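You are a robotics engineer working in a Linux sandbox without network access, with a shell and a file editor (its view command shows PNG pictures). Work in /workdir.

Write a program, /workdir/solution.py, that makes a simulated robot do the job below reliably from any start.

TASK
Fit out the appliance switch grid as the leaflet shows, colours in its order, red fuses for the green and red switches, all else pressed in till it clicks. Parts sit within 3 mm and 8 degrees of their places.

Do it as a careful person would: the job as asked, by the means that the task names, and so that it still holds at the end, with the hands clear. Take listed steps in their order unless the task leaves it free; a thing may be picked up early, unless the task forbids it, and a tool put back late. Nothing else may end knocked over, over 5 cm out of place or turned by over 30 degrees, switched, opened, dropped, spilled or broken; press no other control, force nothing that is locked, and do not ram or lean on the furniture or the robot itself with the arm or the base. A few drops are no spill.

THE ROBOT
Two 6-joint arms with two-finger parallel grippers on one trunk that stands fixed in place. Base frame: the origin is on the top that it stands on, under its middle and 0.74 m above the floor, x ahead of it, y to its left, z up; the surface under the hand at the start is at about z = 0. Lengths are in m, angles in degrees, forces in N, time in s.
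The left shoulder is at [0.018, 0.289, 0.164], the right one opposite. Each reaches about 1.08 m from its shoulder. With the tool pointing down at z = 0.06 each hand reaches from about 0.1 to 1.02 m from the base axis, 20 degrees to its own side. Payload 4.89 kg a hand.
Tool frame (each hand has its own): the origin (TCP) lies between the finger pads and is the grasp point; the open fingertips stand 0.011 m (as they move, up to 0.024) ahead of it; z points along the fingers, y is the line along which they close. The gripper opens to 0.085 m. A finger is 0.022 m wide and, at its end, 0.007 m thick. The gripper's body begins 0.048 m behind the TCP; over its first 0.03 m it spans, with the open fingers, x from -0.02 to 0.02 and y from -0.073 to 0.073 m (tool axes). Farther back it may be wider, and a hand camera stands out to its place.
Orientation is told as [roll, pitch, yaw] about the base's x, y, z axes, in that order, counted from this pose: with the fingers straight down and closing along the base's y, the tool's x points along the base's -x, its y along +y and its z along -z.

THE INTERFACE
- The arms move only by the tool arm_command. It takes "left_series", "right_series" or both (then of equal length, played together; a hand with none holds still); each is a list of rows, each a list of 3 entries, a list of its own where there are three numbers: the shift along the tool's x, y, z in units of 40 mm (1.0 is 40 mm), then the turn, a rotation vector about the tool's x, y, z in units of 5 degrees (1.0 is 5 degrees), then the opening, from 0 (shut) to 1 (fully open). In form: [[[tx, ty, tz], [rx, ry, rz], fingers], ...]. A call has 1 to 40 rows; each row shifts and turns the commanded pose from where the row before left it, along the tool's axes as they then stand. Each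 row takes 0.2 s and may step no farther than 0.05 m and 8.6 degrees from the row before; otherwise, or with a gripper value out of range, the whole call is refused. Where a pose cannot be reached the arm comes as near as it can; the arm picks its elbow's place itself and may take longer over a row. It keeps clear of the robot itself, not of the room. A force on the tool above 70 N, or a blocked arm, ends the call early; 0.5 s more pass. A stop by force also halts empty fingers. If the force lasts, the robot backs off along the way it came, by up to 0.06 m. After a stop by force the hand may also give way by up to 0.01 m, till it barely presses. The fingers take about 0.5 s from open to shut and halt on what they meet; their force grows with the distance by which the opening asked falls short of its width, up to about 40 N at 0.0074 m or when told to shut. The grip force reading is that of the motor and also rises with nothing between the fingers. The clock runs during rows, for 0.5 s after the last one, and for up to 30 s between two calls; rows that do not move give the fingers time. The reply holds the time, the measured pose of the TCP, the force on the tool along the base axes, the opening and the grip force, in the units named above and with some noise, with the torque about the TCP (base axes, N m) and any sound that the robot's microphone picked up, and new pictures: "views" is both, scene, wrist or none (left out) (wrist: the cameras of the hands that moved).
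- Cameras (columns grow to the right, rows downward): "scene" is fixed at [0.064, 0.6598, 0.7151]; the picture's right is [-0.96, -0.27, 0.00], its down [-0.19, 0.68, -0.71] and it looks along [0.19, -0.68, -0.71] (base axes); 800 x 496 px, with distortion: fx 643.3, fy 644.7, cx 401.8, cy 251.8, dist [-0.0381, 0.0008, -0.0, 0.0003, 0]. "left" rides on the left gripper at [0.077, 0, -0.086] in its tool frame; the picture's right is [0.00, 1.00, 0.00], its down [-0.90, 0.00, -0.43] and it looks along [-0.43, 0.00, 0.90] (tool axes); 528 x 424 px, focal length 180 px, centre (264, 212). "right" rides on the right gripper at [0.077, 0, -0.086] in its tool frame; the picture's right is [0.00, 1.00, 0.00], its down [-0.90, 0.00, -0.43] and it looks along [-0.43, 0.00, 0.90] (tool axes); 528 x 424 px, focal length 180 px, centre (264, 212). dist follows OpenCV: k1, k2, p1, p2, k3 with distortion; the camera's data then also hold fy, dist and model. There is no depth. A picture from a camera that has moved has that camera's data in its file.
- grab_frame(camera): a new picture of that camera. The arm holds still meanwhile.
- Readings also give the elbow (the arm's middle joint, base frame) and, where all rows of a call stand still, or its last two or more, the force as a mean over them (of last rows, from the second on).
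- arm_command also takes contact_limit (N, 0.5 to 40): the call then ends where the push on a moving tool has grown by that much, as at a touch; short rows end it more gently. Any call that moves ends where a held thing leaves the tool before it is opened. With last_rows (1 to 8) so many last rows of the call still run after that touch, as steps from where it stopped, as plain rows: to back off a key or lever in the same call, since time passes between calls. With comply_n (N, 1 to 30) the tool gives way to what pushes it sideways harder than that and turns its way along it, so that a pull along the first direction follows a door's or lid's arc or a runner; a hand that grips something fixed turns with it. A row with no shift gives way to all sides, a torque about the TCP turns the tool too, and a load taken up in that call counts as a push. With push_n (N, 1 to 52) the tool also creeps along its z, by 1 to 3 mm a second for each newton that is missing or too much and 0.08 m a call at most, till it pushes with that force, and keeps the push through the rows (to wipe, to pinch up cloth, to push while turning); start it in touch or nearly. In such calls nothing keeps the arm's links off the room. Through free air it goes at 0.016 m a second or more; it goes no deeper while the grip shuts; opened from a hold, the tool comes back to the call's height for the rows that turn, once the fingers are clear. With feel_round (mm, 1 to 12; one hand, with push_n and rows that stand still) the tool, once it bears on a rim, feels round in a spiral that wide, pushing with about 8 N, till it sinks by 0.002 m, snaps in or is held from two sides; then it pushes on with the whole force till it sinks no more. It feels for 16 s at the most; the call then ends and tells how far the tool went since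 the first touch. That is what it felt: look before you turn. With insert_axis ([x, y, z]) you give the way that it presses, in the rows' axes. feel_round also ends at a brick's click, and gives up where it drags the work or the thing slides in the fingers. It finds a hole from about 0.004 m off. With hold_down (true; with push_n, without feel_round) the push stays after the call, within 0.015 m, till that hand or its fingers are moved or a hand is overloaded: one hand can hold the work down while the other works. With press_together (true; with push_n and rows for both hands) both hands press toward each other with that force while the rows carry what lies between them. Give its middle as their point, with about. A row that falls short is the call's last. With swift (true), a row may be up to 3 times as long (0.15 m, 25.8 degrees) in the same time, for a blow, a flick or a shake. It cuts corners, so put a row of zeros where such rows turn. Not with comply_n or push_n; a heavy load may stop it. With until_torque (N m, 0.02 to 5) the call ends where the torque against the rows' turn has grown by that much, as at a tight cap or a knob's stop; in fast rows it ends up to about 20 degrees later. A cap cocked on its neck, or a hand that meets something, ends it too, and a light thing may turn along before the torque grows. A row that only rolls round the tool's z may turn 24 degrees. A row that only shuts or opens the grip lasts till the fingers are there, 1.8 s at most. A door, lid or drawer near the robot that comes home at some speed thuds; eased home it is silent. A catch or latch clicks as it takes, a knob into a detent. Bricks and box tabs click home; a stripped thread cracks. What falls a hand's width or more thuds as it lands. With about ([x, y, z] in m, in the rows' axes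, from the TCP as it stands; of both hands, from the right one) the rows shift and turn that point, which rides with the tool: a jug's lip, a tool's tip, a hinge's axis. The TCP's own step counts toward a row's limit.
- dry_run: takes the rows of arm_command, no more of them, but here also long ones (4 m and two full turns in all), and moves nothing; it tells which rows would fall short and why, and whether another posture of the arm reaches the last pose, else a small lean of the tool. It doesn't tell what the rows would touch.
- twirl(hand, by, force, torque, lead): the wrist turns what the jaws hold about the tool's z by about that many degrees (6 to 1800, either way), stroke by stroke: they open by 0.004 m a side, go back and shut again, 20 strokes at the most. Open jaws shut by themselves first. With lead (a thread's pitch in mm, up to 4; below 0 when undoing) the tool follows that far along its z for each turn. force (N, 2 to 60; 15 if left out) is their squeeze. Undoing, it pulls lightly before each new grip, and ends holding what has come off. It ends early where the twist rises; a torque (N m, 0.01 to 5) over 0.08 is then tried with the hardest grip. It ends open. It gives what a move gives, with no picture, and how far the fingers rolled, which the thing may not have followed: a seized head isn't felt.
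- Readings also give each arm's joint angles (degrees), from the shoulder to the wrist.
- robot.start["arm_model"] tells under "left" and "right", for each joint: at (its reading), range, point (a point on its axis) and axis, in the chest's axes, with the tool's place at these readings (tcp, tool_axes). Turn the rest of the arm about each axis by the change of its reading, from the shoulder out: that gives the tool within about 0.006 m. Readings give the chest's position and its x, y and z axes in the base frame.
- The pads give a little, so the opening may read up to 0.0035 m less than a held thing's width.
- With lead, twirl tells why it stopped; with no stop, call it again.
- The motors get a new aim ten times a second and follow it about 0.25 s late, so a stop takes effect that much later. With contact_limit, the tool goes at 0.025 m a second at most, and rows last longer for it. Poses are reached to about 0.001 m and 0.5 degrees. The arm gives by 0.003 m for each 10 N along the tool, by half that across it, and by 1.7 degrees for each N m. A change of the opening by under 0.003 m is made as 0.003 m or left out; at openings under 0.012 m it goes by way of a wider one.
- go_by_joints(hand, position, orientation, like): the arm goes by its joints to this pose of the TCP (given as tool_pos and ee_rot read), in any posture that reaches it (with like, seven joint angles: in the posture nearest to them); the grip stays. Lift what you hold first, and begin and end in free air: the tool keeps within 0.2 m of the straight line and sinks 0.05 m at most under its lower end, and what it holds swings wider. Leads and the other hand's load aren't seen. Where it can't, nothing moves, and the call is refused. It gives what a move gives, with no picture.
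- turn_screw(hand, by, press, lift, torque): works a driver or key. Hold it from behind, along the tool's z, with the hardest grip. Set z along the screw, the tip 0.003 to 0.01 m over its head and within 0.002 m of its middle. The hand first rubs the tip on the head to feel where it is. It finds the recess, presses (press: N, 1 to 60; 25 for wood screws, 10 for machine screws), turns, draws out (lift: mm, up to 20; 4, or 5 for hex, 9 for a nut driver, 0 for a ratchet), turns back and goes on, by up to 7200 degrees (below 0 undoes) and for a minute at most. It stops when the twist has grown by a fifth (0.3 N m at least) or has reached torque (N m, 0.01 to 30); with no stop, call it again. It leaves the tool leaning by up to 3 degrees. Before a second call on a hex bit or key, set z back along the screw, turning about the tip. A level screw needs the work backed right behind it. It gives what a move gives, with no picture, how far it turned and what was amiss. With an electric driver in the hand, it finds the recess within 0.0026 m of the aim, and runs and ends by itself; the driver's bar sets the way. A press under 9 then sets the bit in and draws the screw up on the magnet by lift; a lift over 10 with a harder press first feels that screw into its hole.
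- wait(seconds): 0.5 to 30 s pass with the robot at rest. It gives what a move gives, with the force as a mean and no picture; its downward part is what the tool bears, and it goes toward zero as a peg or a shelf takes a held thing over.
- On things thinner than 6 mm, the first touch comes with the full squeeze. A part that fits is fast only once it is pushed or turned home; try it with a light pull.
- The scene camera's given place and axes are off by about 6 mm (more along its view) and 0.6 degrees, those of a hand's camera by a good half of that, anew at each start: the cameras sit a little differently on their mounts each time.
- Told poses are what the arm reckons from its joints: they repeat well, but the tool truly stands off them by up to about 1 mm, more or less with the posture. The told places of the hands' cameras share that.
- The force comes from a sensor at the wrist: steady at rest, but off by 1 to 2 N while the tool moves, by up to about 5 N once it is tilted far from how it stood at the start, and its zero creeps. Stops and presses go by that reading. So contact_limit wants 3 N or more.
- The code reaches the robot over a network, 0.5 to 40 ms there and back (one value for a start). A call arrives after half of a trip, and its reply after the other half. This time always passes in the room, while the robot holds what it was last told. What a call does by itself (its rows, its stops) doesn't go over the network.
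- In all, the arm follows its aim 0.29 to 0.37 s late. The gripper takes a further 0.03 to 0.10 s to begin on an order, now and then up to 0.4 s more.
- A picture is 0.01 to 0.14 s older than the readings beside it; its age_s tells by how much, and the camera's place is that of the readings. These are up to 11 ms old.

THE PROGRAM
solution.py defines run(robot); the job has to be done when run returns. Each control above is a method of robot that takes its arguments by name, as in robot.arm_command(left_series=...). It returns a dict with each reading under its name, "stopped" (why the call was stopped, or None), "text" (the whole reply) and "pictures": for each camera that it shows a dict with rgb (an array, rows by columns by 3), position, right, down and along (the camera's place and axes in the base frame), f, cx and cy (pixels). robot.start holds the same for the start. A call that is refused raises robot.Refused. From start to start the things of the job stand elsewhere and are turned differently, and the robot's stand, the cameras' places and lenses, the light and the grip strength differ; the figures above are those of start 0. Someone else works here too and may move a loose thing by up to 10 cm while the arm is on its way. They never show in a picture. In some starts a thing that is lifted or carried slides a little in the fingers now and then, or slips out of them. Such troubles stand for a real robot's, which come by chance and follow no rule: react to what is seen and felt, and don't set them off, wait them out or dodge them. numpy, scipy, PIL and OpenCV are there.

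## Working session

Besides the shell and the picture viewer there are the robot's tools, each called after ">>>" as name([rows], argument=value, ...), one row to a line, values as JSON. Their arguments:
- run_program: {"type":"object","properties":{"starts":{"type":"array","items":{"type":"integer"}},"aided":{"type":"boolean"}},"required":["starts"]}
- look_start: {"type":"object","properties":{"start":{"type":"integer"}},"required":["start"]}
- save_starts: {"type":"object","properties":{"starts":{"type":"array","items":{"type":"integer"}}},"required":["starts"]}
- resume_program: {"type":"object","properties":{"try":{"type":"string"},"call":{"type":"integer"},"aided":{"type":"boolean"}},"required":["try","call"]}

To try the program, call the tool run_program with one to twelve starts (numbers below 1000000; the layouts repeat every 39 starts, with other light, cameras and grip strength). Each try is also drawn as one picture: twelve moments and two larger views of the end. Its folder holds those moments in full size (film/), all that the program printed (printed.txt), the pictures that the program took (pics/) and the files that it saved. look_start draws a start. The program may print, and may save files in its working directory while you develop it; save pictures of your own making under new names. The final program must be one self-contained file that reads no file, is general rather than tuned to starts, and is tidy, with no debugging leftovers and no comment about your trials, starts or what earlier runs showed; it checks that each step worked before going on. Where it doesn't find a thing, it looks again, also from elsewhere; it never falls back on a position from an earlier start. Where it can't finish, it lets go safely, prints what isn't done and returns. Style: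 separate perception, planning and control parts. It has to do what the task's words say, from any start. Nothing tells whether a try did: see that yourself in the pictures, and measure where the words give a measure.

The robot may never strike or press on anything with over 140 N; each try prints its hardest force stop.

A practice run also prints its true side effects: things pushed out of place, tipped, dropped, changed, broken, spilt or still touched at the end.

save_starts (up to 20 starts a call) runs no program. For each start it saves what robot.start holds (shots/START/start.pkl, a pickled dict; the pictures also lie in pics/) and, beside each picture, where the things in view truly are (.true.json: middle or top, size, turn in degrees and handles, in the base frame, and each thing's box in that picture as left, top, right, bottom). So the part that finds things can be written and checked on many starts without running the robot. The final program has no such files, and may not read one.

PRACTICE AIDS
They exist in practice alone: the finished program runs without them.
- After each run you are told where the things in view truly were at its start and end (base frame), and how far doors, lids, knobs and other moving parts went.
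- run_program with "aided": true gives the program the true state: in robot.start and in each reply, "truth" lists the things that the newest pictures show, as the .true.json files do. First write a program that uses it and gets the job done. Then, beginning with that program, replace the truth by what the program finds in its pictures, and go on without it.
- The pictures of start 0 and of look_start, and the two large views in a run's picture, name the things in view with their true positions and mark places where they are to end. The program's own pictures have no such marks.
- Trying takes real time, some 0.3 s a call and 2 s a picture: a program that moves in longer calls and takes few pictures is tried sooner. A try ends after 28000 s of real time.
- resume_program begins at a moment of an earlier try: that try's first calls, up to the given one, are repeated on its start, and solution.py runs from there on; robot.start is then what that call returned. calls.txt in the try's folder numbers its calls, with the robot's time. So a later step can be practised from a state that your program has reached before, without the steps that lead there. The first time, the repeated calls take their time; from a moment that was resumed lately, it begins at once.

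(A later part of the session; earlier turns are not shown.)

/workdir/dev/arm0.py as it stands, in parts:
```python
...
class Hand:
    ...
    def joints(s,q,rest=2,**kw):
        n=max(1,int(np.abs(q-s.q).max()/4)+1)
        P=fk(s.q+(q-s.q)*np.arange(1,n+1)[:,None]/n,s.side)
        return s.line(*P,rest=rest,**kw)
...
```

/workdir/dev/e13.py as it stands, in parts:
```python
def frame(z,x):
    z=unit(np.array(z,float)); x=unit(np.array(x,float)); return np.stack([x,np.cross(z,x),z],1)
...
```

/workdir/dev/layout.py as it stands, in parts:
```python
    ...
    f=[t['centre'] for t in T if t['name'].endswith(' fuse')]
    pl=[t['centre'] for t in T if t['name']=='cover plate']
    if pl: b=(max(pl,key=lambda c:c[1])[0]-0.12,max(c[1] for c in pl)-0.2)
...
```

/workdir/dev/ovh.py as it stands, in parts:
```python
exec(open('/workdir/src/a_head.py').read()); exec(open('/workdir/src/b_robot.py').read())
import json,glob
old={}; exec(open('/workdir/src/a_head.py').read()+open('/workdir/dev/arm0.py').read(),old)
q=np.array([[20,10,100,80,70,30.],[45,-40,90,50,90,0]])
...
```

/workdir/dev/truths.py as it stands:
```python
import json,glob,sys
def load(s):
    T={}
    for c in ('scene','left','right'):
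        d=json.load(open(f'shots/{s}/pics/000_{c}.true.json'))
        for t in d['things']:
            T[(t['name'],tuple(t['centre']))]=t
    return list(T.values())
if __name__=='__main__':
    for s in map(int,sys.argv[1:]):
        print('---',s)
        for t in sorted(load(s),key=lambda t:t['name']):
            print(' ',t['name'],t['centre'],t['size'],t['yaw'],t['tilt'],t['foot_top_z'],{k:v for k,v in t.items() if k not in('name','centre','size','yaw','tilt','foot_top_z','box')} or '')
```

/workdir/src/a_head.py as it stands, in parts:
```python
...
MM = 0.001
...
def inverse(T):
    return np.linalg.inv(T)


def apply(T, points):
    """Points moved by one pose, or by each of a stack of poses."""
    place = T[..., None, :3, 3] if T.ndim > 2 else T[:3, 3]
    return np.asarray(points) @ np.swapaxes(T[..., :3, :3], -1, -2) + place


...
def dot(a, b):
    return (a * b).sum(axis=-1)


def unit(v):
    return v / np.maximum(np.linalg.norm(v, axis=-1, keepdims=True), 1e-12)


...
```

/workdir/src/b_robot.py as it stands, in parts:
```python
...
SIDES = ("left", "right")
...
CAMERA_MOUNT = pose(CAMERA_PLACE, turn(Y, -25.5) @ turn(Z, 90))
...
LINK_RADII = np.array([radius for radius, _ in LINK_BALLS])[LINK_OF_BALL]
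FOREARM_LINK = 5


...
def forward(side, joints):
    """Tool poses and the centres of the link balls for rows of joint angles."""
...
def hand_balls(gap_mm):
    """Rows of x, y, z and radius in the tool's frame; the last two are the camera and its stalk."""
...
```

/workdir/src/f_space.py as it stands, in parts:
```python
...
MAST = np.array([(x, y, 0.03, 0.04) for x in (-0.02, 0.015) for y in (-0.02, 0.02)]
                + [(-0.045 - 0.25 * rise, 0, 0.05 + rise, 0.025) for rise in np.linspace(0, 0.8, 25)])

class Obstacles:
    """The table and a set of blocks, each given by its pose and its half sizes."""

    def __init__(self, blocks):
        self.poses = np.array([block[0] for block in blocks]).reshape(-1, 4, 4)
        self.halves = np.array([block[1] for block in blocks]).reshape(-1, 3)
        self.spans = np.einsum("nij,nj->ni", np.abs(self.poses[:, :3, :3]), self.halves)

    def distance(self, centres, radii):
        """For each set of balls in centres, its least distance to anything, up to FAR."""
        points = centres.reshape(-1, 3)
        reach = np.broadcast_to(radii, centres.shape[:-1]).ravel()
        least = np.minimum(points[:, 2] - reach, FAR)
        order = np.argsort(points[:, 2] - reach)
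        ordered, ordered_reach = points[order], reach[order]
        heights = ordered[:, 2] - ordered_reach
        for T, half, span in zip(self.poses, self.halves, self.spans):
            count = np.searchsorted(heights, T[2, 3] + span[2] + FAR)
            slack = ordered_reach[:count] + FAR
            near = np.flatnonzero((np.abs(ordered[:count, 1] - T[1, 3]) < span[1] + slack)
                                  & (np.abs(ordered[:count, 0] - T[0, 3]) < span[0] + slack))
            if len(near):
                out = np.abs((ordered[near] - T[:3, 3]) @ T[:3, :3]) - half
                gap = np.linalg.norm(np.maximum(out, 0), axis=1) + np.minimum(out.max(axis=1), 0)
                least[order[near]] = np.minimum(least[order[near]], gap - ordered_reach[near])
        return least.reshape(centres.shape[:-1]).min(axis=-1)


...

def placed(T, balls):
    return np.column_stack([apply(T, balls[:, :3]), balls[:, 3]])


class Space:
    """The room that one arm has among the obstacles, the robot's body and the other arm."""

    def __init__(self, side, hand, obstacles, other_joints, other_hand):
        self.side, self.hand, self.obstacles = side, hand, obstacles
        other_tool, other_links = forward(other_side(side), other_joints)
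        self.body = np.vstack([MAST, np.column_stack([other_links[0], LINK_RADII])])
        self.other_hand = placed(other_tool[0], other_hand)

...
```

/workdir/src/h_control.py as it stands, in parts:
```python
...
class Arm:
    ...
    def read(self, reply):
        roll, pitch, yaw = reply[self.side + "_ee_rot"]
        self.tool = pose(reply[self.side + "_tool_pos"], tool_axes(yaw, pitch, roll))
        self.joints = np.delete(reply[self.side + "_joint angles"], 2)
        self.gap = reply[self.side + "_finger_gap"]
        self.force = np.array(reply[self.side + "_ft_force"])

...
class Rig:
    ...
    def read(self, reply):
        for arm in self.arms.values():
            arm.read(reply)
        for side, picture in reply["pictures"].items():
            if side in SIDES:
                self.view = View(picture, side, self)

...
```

View /workdir/view/a.png

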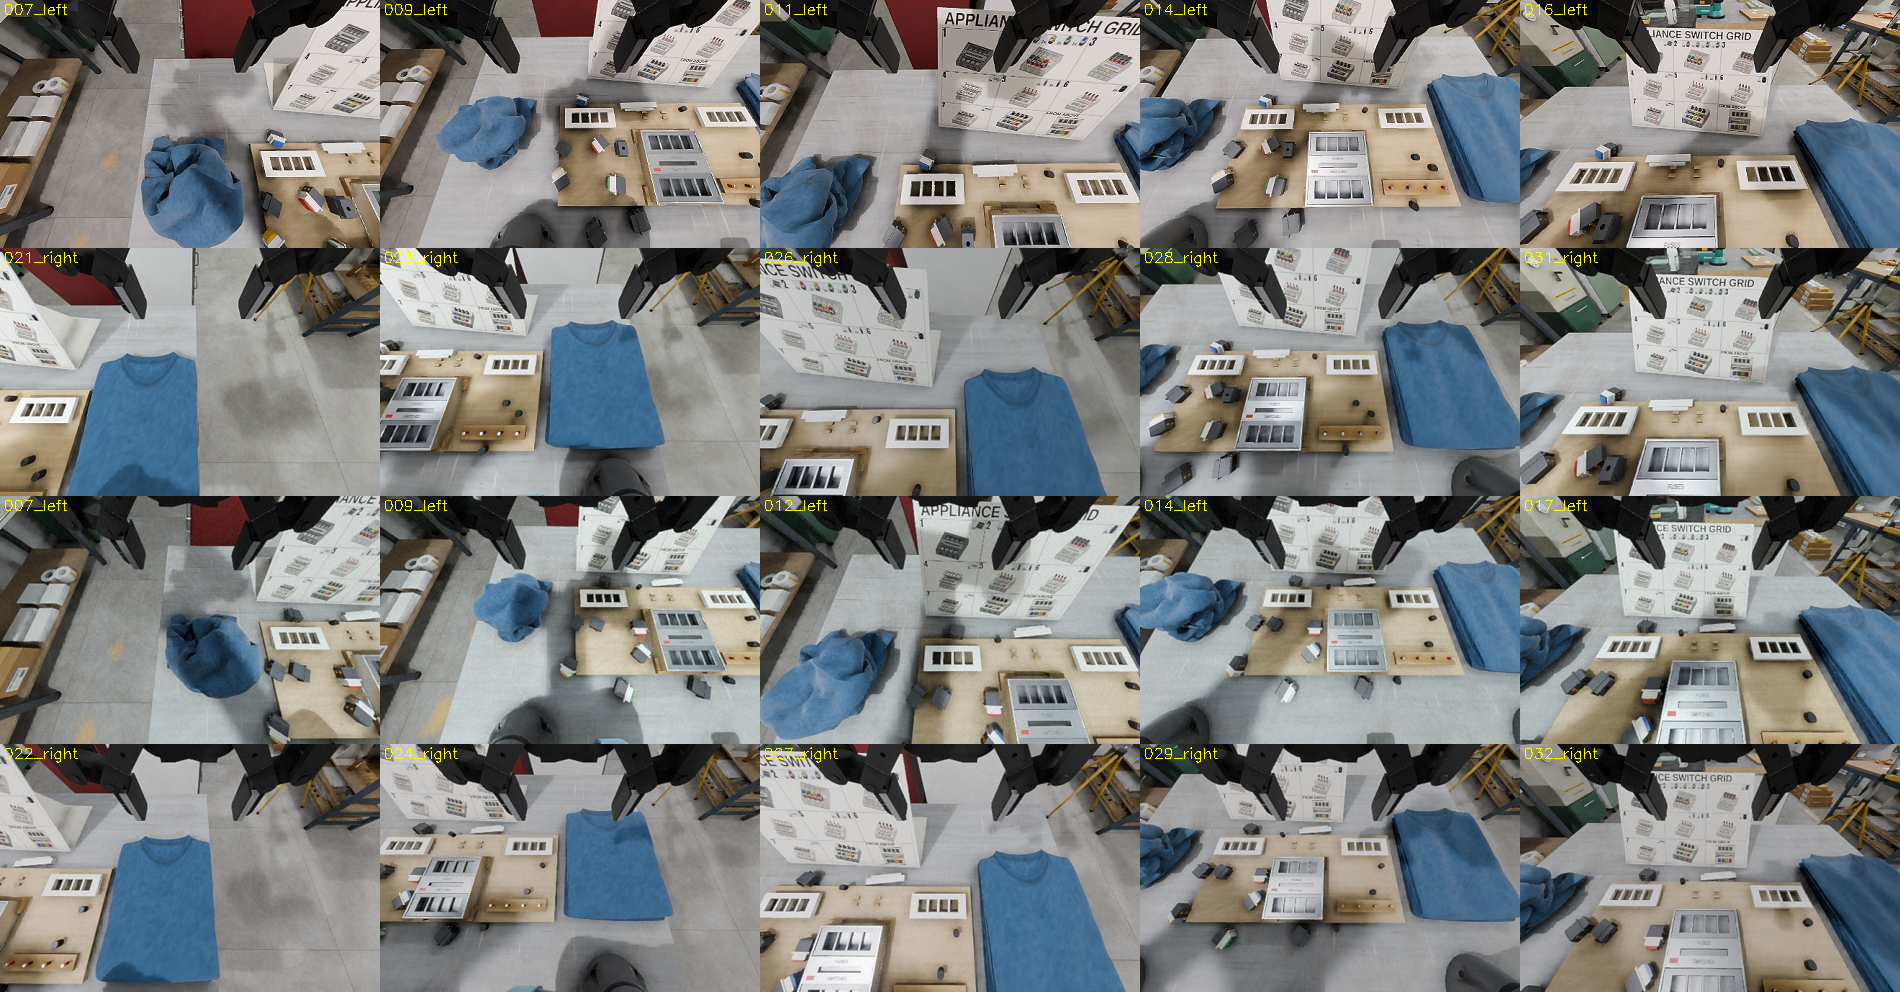

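```bash
cd /workdir; cat > src/d_view.py <<'EOF'
# ----------------------------------------------------------------------------
# Perception: pictures, and what matching them tells about the cameras
# ----------------------------------------------------------------------------

FINGER_ROW = 232


@dataclass
class Lens:
    """What has been learnt about one hand camera."""
    mount: np.ndarray = field(default_factory=lambda: np.eye(4))
    gains: np.ndarray = None


def sample(image, pixels):
    """Bilinear values of an image at pixel positions of any shape."""
    flat = np.nan_to_num(pixels.reshape(-1, 2).astype(np.float32))
    padded = np.concatenate([flat, np.zeros((-len(flat) % 1024, 2), np.float32)]).reshape(-1, 1024, 2)
    values = cv2.remap(image, padded, None, cv2.INTER_LINEAR, borderMode=cv2.BORDER_CONSTANT)
    return values.reshape(-1, *image.shape[2:])[:len(flat)].reshape(pixels.shape[:-1] + image.shape[2:])


def white_gains(rgb):
    """Channel gains that make the picture's many grey and white things neutral."""
    pixels = rgb[:FINGER_ROW:3, ::3].reshape(-1, 3).astype(float)
    pixels = np.log(pixels[(pixels.min(axis=1) > 70) & (pixels.max(axis=1) < 250)])
    tints = pixels - pixels.mean(axis=1, keepdims=True)
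    cast = np.zeros(3)
    for width in (0.12, 0.08, 0.05, 0.05):
        cast = np.average(tints, axis=0, weights=np.exp(-((tints - cast) ** 2).sum(axis=1) / width ** 2))
    return np.exp(-cast)


class View:
    def __init__(self, picture, side, lens, hand, robot):
        """hand: balls of the camera's own hand, in the tool's frame; robot: all other balls."""
        axes = np.column_stack([picture[key] for key in ("right", "down", "along")])
        self.told = pose(picture["position"], Rotation.from_matrix(axes).as_matrix())
        self.rgb, self.side, self.lens = picture["rgb"], side, lens
        self.focal, self.centre = picture["f"], np.array([picture["cx"], picture["cy"]]) - 0.5
        self.balls = np.vstack([placed(self.told @ inverse(CAMERA_MOUNT), hand), robot])
        if lens.gains is None:
            lens.gains = white_gains(self.rgb)

    @property
    def pose(self):
        return self.told @ self.lens.mount

    @property
    def eye(self):
        return self.pose[:3, 3]

    def project(self, points):
        local = (points - self.eye) @ self.pose[:3, :3]
        return local[..., :2] / np.maximum(local[..., 2:], 1e-4) * self.focal + self.centre

    def rays(self, pixels):
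        """Directions through pixels, in the camera's frame."""
        flat = (pixels - self.centre) / self.focal
        return unit(np.concatenate([flat, np.ones_like(flat[..., :1])], axis=-1))

    def forget(self):
        """Drops what was worked out with an earlier calibration."""
        self.__dict__.pop("clear", None)

    @functools.cached_property
    def clear(self):
        """1 where the robot does not hide the scene."""
        height, width = self.rgb.shape[:2]
        rays = self.rays(np.mgrid[0.5:width:2, 0.5:height:2].T).astype(np.float32)
        centres, radii = apply(inverse(self.pose), self.balls[:, :3]), self.balls[:, 3]
        ahead = (centres[:, 2] > -radii / 2) & (np.linalg.norm(centres, axis=1) > radii)
        tangents = np.sqrt(dot(centres, centres)[ahead] - radii[ahead] ** 2)
        hidden = (rays @ (centres[ahead] / tangents[:, None]).T.astype(np.float32)).max(axis=-1) > 1
        mask = cv2.resize(np.float32(~hidden), (width, height), interpolation=cv2.INTER_NEAREST)
        return cv2.erode(mask, np.ones((5, 5)), borderType=cv2.BORDER_CONSTANT, borderValue=0)

    @functools.cached_property
    def colour(self):
        """The logarithm of the white-balanced picture."""
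        return np.log(cv2.GaussianBlur(np.float32(self.rgb * self.lens.gains), (0, 0), 0.6) + 12)

    @functools.cached_property
    def features(self):
        mask = np.zeros(self.rgb.shape[:2], np.uint8)
        mask[:FINGER_ROW] = 1
        finder = cv2.SIFT_create(contrastThreshold=0.015, enable_precise_upscale=True)
        points, descriptions = finder.detectAndCompute(cv2.cvtColor(self.rgb, cv2.COLOR_RGB2GRAY), mask)
        return np.array([point.pt for point in points]), descriptions


class Matches:
    """Features that two of the views have in common."""

    def __init__(self, views):
        self.views = views
        pairs, rays = [], []
        for pair in itertools.combinations(range(len(views)), 2):
            first, second = (views[index] for index in pair)
            if 0.04 < np.linalg.norm(first.eye - second.eye) < 0.32:
                for best, runner_up in cv2.BFMatcher().knnMatch(first.features[1], second.features[1], 2):
                    if best.distance < 0.75 * runner_up.distance:
                        pairs.append(pair)
                        rays.append((first.rays(first.features[0][best.queryIdx]),
                                     second.rays(second.features[0][best.trainIdx])))
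        self.pairs, self.local_rays = np.array(pairs), np.array(rays)

    def _lines(self, cameras):
        cameras = cameras[self.pairs]
        return cameras[..., :3, 3], np.einsum("npij,npj->npi", cameras[..., :3, :3], self.local_rays)

    def misses(self, cameras):
        """By how many pixels the two rays of each match fail to meet."""
        eyes, rays = self._lines(cameras)
        across = np.cross(unit(eyes[:, 1] - eyes[:, 0])[:, None], rays)
        return self.views[0].focal * dot(across[:, 0], rays[:, 1]) / np.sqrt((across ** 2).sum(axis=(1, 2)))

    def points(self, tolerance):
        """Where the well-matched features are."""
        cameras = np.array([view.pose for view in self.views])
        eyes, rays = self._lines(cameras)
        good = (np.abs(self.misses(cameras)) < tolerance) & (dot(rays[:, 0], rays[:, 1]) < math.cos(0.2))
        off_ray = np.eye(3) - rays[good, :, :, None] * rays[good, :, None, :]
        return np.linalg.solve(off_ray.sum(axis=1), (off_ray @ eyes[good, :, :, None]).sum(axis=1))[..., 0]


def calibrate(views):
    """Finds how one camera truly sits on its hand. Returns how many matches agree with that."""
    matches = Matches(views)
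    told = np.array([view.told for view in views])

    def mount(numbers):
        return pose(numbers[:3] * MM, Rotation.from_rotvec(numbers[3:], degrees=True).as_matrix())

    def misses(numbers):
        return np.concatenate([matches.misses(told @ mount(numbers)), numbers * (0.1, 0.1, 0.1, 0.5, 0.5, 0.5)])

    numbers = np.zeros(6)
    for scale in (2.0, 0.6, 0.3):
        numbers = least_squares(misses, numbers, loss="cauchy", f_scale=scale).x
    views[0].lens.mount = mount(numbers)
    views[0].lens.gains = np.median([white_gains(view.rgb) for view in views], axis=0)
    for view in views:
        view.forget()
    return int((np.abs(misses(numbers)) < 0.6).sum())


EOF
python3 - <<'EOF'
s=open('/workdir/src/f_space.py').read()
a=s.index("def placed("); b=s.index("class Space")
f=s[a:b]; s=s[:a]+s[b:]
a=s.index("MAST = "); b=s.index("class Obstacles"); m=s[a:b].rstrip()+"\n"; s=s[:a]+"\n\n"+s[b:]
open('/workdir/src/f_space.py','w').write(s)
r=open('/workdir/src/b_robot.py').read()
r=r.replace("FOREARM_LINK = 5\n","FOREARM_LINK = 5\n"+m)+f
open('/workdir/src/b_robot.py','w').write(r)
s=open('/workdir/src/d_view.py').read()
s=s.replace('''        self.__dict__.pop("clear", None)''','''        for name in ("clear", "colour", "tones", "slopes"):
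            self.__dict__.pop(name, None)''')
open('/workdir/src/d_view.py','w').write(s)
EOF
cat > dev/lib.py <<'EOF'
import glob,pickle,sys,time,os,json
os.environ.setdefault('OMP_NUM_THREADS','1'); os.environ.setdefault('OPENBLAS_NUM_THREADS','1')
sys.path.insert(0,'/workdir/dev')
for f in sorted(glob.glob('/workdir/src/*.py')): exec(compile(open(f).read(),f,'exec'))
cv2.setNumThreads(1)
np.set_printoptions(suppress=True,linewidth=200,precision=4)
import truths
def robot_balls(side,joints,gaps):
    out=[MAST]
    for s in SIDES:
        T,l=forward(s,joints[s]); out.append(np.c_[l[0],LINK_RADII][:-3 if s==side else None])
        if s!=side: out.append(placed(T[0],hand_balls(round(gaps[s]*1000))))
    return np.vstack(out)
def load_views(run):
    L=pickle.load(open(glob.glob(f'/workdir/runs/{run}/views.pkl')[0],'rb')); lens={s:Lens() for s in SIDES}
    V=[]
    for d in L:
        v=View(d['picture'],d['side'],lens[d['side']],hand_balls(round(d['gaps'][d['side']]*1000))[:-2],robot_balls(d['side'],d['joints'],d['gaps'])); v.log=d; V.append(v)
    return V
def tile(ims,cols,out='/workdir/view/a.png',scale=1):
    h=max(i.shape[0] for i in ims); w=max(i.shape[1] for i in ims)
    ims=[np.pad(i if i.ndim==3 else np.dstack([i]*3),((0,h-i.shape[0]+2),(0,w-i.shape[1]+2),(0,0))).clip(0,255).astype(np.uint8) for i in ims]
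    while len(ims)%cols: ims.append(ims[0]*0)
    im=np.vstack([np.hstack(ims[k:k+cols]) for k in range(0,len(ims),cols)])
    if scale!=1: im=cv2.resize(im,None,fx=scale,fy=scale,interpolation=cv2.INTER_AREA if scale<1 else cv2.INTER_CUBIC)
    cv2.imwrite(out,im[...,::-1])
def label(im,t,col=(255,255,0)):
    im=np.ascontiguousarray(im.clip(0,255).astype(np.uint8)); cv2.putText(im,str(t),(2,12),0,0.42,col,1); return im
def box_truth(s):
    T=truths.load(s%39)
    pl=[t['centre'] for t in T if t['name']=='cover plate']; f=[t['centre'] for t in T if t['name'].endswith(' fuse')]
    if len(pl)==2: return np.array([pl[0][0]-0.12,(pl[0][1]+pl[1][1])/2])
    c=pl[0] if pl else None
    if c: return np.array([c[0]-0.12,c[1]-0.2 if c[1]>0.1 else c[1]+0.2])
    return np.array([f[0][0]+0.05,max(c[1] for c in f)+0.125])
EOF
cat > /tmp/t.py <<'EOF'
exec(open('/workdir/dev/lib.py').read())
ims=[]
for s in range(40,52):
    V=load_views(f'014_start{s}')[2:]
    t=time.time(); P=np.vstack([Matches([v for v in V if v.side==k]).points(2.5) for k in SIDES])
    Q=P[(P[:,2]>0.03)&(P[:,2]<0.3)&(P[:,0]>0.45)&(P[:,0]<0.8)&(abs(P[:,1])<0.45)]
    print(s,len(P),len(Q),round(time.time()-t,1),[V[k].lens.gains.round(2) for k in (0,-1)],np.array([white_gains(v.rgb) for v in V[:5]]).std(0).round(3))
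    if s<46:
        im=np.zeros((300,500,3),np.uint8)
        for p in P: cv2.circle(im,(int(p[0]*500),int(250-p[2]*500)),1,(255,255,255))
        ims.append(im)
v=V[2]; ims.append(v.rgb*(0.5+0.5*v.clear[...,None]))
tile(ims[:5]+[ims[-1][:300,:500]],3)
EOF
python3 /tmp/t.py
```

```text
40 208 29 0.6 [array([0.95, 1.  , 1.05]), array([0.95, 1.  , 1.06])] [0.007 0.001 0.009]
41 186 6 0.6 [array([1.01, 0.99, 1.  ]), array([0.98, 1.  , 1.02])] [0.004 0.    0.005]
42 214 26 0.7 [array([0.99, 0.99, 1.02]), array([0.99, 1.  , 1.  ])] [0.007 0.    0.007]
43 199 12 0.6 [array([0.98, 1.01, 1.02]), array([0.97, 1.  , 1.03])] [0.006 0.    0.006]
44 153 11 0.6 [array([0.98, 0.99, 1.03]), array([0.99, 0.99, 1.02])] [0.008 0.001 0.009]
45 208 21 0.7 [array([0.98, 1.  , 1.02]), array([1.  , 0.99, 1.  ])] [0.006 0.001 0.007]
46 166 28 0.7 [array([1.03, 1.01, 0.96]), array([1.02, 0.99, 0.99])] [0.006 0.    0.006]
47 155 15 0.6 [array([0.97, 1.  , 1.03]), array([0.98, 1.  , 1.02])] [0.005 0.    0.005]
48 211 38 0.7 [array([1., 1., 1.]), array([1.02, 0.99, 0.99])] [0.005 0.    0.005]
49 215 18 0.8 [array([1.02, 0.99, 1.  ]), array([0.99, 1.  , 1.01])] [0.006 0.    0.006]
50 187 20 0.6 [array([0.99, 1.02, 1.  ]), array([0.98, 0.99, 1.03])] [0.007 0.001 0.007]
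51 193 26 0.8 [array([0.99, 1.01, 1.  ]), array([0.99, 1.  , 1.01])] [0.006 0.    0.006]
```

View /workdir/view/a.png

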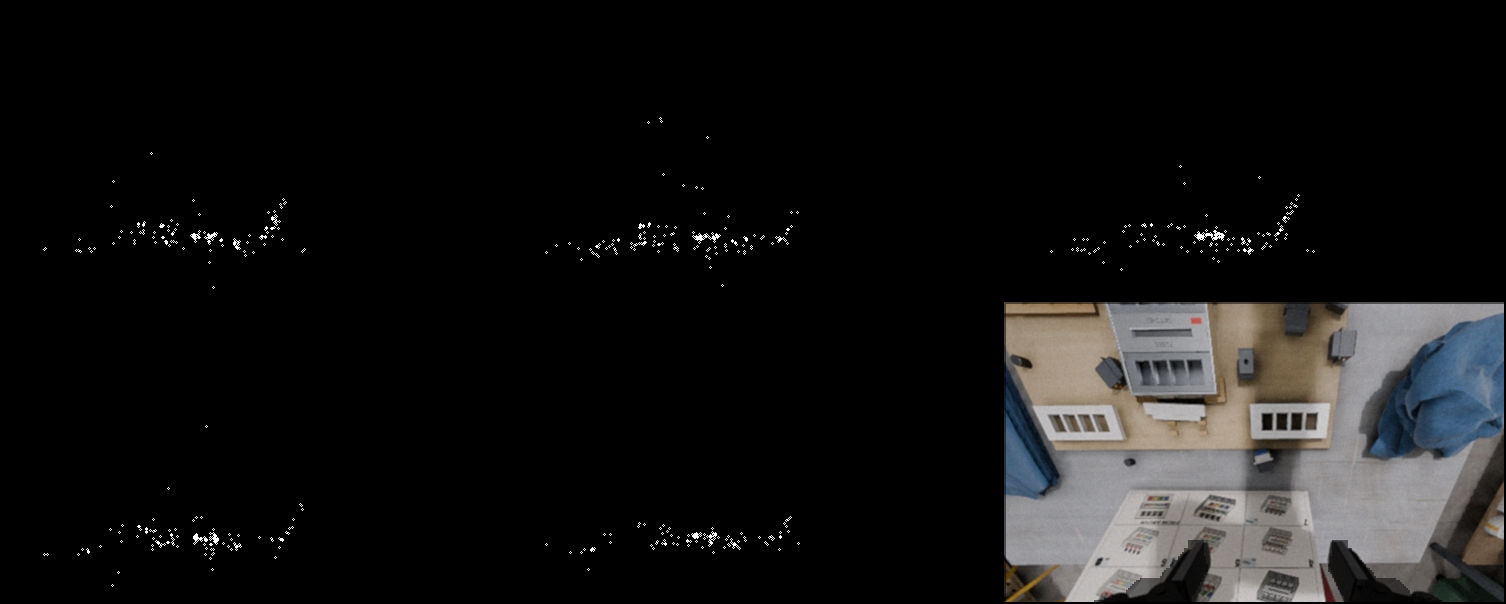

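```bash
cd /workdir; ls; ls src dev; wc -l src/*.py dev/*.py; cat src/a_head.py src/b_robot.py
```

```text
dev
pics
runs
shots
solution.py
src
start0
view
dev:
arm0.py
ba.py
base.py
e11.py
e12.py
e13.py
e14.py
exp1.py
fitcol.py
fitcol2.py
kin.py
layout.py
lib.py
mont.py
ovh.py
rect.py
sheet.py
truths.py

src:
a_head.py
b_robot.py
d_view.py
f_space.py
h_control.py
   82 src/a_head.py
  109 src/b_robot.py
  148 src/d_view.py
  130 src/f_space.py
  111 src/h_control.py
   76 dev/arm0.py
   39 dev/ba.py
   33 dev/base.py
   46 dev/e11.py
   10 dev/e12.py
   35 dev/e13.py
   22 dev/e14.py
   14 dev/exp1.py
   31 dev/fitcol.py
   20 dev/fitcol2.py
   25 dev/kin.py
   22 dev/layout.py
   35 dev/lib.py
   11 dev/mont.py
   30 dev/ovh.py
   18 dev/rect.py
   11 dev/sheet.py
   13 dev/truths.py
 1071 total
import functools
import itertools
import math
from dataclasses import dataclass, field

import cv2
import numpy as np
from scipy import ndimage
from scipy.optimize import least_squares
from scipy.sparse.csgraph import dijkstra
from scipy.spatial.distance import cdist
from scipy.spatial.transform import Rotation

# ----------------------------------------------------------------------------
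# Geometry: poses are 4 x 4 matrices, lengths are metres, angles are degrees
# ----------------------------------------------------------------------------

MM = 0.001
X, Y, Z = np.eye(3)
TOOL_DOWN = np.diag([-1.0, 1.0, -1.0])


def pose(position=(0, 0, 0), rotation=None):
    result = np.eye(4)
    result[:3, 3] = position
    if rotation is not None:
        result[:3, :3] = rotation
    return result


def turn(axis, degrees):
    return Rotation.from_rotvec(np.asarray(axis, float) * math.radians(degrees)).as_matrix()


def inverse(T):
    return np.linalg.inv(T)


def apply(T, points):
    """Points moved by one pose, or by each of a stack of poses."""
    place = T[..., None, :3, 3] if T.ndim > 2 else T[:3, 3]
    return np.asarray(points) @ np.swapaxes(T[..., :3, :3], -1, -2) + place


def shifted(T, offset):
    result = T.copy()
    result[..., :3, 3] += offset
    return result


def dot(a, b):
    return (a * b).sum(axis=-1)


def unit(v):
    return v / np.maximum(np.linalg.norm(v, axis=-1, keepdims=True), 1e-12)


def yaw_of(T):
    return math.degrees(math.atan2(T[1, 0], T[0, 0]))


def difference(A, B):
    """Distance and angle between two poses."""
    cosine = (np.trace(A[:3, :3].T @ B[:3, :3]) - 1) / 2
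    return np.linalg.norm(A[:3, 3] - B[:3, 3]), math.degrees(math.acos(np.clip(cosine, -1, 1)))


def blend(A, B, count):
    """Poses on the straight way from A to B, without A and with B."""
    spin = Rotation.from_matrix(B[:3, :3] @ A[:3, :3].T).as_rotvec()
    share = np.arange(1, count + 1)[:, None] / count
    poses = np.tile(np.eye(4), (count, 1, 1))
    poses[:, :3, :3] = Rotation.from_rotvec(share * spin).as_matrix() @ A[:3, :3]
    poses[:, :3, 3] = A[:3, 3] + share * (B[:3, 3] - A[:3, 3])
    return poses


def tool_axes(yaw=0.0, pitch=0.0, roll=0.0):
    return turn(Z, yaw) @ turn(Y, pitch) @ turn(X, roll) @ TOOL_DOWN


# ----------------------------------------------------------------------------
# The robot's build: kinematics, and balls that fill out its links and hands
# ----------------------------------------------------------------------------

SIDES = ("left", "right")
MIRROR = {"left": np.array([1.0, 1.0, 1.0]), "right": np.array([1.0, -1.0, 1.0])}
SHOULDER = np.array([0.06, 0.42, 0.164])
UPPER_ARM, FOREARM, WRIST_OFFSET, WRIST_LINK, TOOL_LENGTH = 0.425, 0.392, 0.134, 0.1, 0.242
JOINT_RANGE = np.array([[-70, 85], [-88, 100], [12, 161], [-60, 265], [18, 162], [-170, 170]])
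PARKED = np.array([45.0, -40.0, 90.0, 50.0, 90.0, 0.0])
FULL_GAP = 0.085
CAMERA_PLACE = np.array([0.077, 0.0, -0.086])
CAMERA_MOUNT = pose(CAMERA_PLACE, turn(Y, -25.5) @ turn(Z, 90))

# Per link: its radius and the number of balls along it.
LINK_BALLS = ((0.075, 2), (0.06, 3), (0.06, 4), (0.05, 11), (0.06, 4),
              (0.042, 12), (0.042, 5), (0.042, 5), (0.042, 6))
LINK_OF_BALL = np.repeat(np.arange(len(LINK_BALLS)), [count for _, count in LINK_BALLS])
LINK_RADII = np.array([radius for radius, _ in LINK_BALLS])[LINK_OF_BALL]
FOREARM_LINK = 5
MAST = np.array([(x, y, 0.03, 0.04) for x in (-0.02, 0.015) for y in (-0.02, 0.02)]
                + [(-0.045 - 0.25 * rise, 0, 0.05 + rise, 0.025) for rise in np.linspace(0, 0.8, 25)])


def fingertip(gap):
    """How far the fingertips stand ahead of the TCP at this opening."""
    return math.sqrt(0.0571 ** 2 - (gap / 2 - 0.005) ** 2) - 0.032


def forward(side, joints):
    """Tool poses and the centres of the link balls for rows of joint angles."""
    q1, q2, q3, q4, q5, q6 = np.radians(np.atleast_2d(joints).T)[..., None]
    out = np.cos(q1) * X - np.sin(q1) * Y
    across = np.cross(out, Z)
    shoulder = SHOULDER + 0 * out
    elbow = shoulder + UPPER_ARM * (np.sin(q2) * out + np.cos(q2) * Z)
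    wrist1 = elbow + FOREARM * (np.sin(q2 + q3) * out + np.cos(q2 + q3) * Z)
    wrist2 = wrist1 + WRIST_OFFSET * across
    link = np.cos(q2 + q3 - q4) * out - np.sin(q2 + q3 - q4) * Z
    wrist3 = wrist2 + WRIST_LINK * link
    ahead = np.sin(q5) * np.cross(link, across) + np.cos(q5) * across
    x_axis = np.sin(q6) * np.cross(ahead, link) - np.cos(q6) * link
    flip = MIRROR[side]
    tools = np.tile(np.eye(4), (len(out), 1, 1))
    tools[:, :3, 0], tools[:, :3, 2] = x_axis * flip, ahead * flip
    tools[:, :3, 1] = np.cross(tools[:, :3, 2], tools[:, :3, 0])
    tools[:, :3, 3] = (wrist3 + TOOL_LENGTH * ahead) * flip
    ends = ((shoulder - 0.13 * Z, shoulder - 0.1 * Z), (shoulder - 0.06 * Z, shoulder + 0.02 * Z),
            (shoulder + 0.04 * across, shoulder + 0.16 * across),
            (shoulder + 0.138 * across, elbow + 0.138 * across), (elbow + 0.02 * across, elbow + 0.16 * across),
            (elbow + 0.007 * across, wrist1 + 0.007 * across), (wrist1 - 0.013 * across, wrist2),
            (wrist2 - 0.028 * link, wrist3), (wrist3 - 0.028 * ahead, wrist3 + 0.14 * ahead))
    balls = [np.linspace(a, b, count, axis=1) for (a, b), (_, count) in zip(ends, LINK_BALLS)]
    return tools, np.concatenate(balls, axis=1) * flip


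def joints_for(side, tools):
    """Joint angles for tool poses, with the elbow up; NaN where there are none."""
    tools = np.reshape(tools, (-1, 4, 4))
    x_axis, ahead, place = (tools[:, :3, column] * MIRROR[side] for column in (0, 2, 3))
    wrist = place - TOOL_LENGTH * ahead - SHOULDER
    radius = np.hypot(wrist[:, 0], wrist[:, 1])
    with np.errstate(invalid="ignore"):
        q1 = np.arctan2(-wrist[:, 1], wrist[:, 0]) - np.arcsin(WRIST_OFFSET / radius)
        out = np.outer(np.cos(q1), X) - np.outer(np.sin(q1), Y)
        q5 = np.arccos(dot(ahead, np.cross(out, Z)))
        slope = np.arctan2(-dot(ahead, out), -ahead[:, 2])
        link = np.cos(slope)[:, None] * out - np.outer(np.sin(slope), Z)
        reach, height = dot(wrist - WRIST_LINK * link, out), wrist[:, 2] - WRIST_LINK * link[:, 2]
        q3 = np.arccos((reach ** 2 + height ** 2 - UPPER_ARM ** 2 - FOREARM ** 2) / (2 * UPPER_ARM * FOREARM))
    q2 = np.arctan2(reach, height) - np.arctan2(FOREARM * np.sin(q3), UPPER_ARM + FOREARM * np.cos(q3))
    q6 = np.arctan2(dot(x_axis, np.cross(ahead, link)), -dot(x_axis, link))
    return np.degrees(np.stack([q1, q2, q3, q2 + q3 - slope, q5, q6], axis=1))


def comfortable(joints):
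    """Whether postures keep off the joints' limits and off the singular postures."""
    _, q2, q3, q4, _, _ = np.radians(joints.T)
    reach = UPPER_ARM * np.sin(q2) + FOREARM * np.sin(q2 + q3) + WRIST_LINK * np.cos(q2 + q3 - q4)
    return np.all((joints > JOINT_RANGE[:, 0]) & (joints < JOINT_RANGE[:, 1]), axis=1) & (reach > 0.07)


@functools.lru_cache(maxsize=None)
def hand_balls(gap_mm):
    """Rows of x, y, z and radius in the tool's frame; the last two are the camera and its stalk."""
    inner, tip = gap_mm / 2, fingertip(gap_mm * MM) / MM
    crank = math.asin((42.5 - inner) / 57.1) - 0.12
    knuckle, heel = (inner + 7.5, tip - 44.5), (inner + 25.5, tip - 51)
    driver = (30.6 + 31.7 * math.cos(crank), -83.5 + 31.7 * math.sin(crank))
    half = [(x, inner + y, tip - 1, 1.0) for x in (-10, 10) for y in (1, 6)]
    for back, radius, count in ((3.5, 3.5, 4), (8.5, 3.8, 4), (14, 4.4, 4), (20, 5.2, 3), (27, 6, 3), (34, 7, 2)):
        half += [(x, inner + radius, tip - back, radius) for x in np.linspace(radius - 11, 11 - radius, count)]
    for start, end, width, count in ((knuckle, heel, 7, 2), (heel, driver, 7, 2), (driver, (30, -83), 7, 2),
                                     (knuckle, (13, -77), 13, 3)):
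        for y, z in np.linspace(start, end, 5):
            half += [(x, y, z, 7.5) for x in np.linspace(-width, width, count)]
    half += [(0, 18, -70, 20), (14, 18, -88, 22), (-14, 18, -88, 22), (-40, 7, -94, 15), (-40, 7, -114, 15)]
    middle = [(-8, 0, -66, 19), (8, 0, -66, 19), (52, 0, -108, 16), (82, 0, -96, 23)]
    return np.vstack([half, np.array(half) * (1, -1, 1, 1), middle]) * MM


def other_side(side):
    return SIDES[side == "left"]


def placed(T, balls):
    return np.column_stack([apply(T, balls[:, :3]), balls[:, 3]])
```

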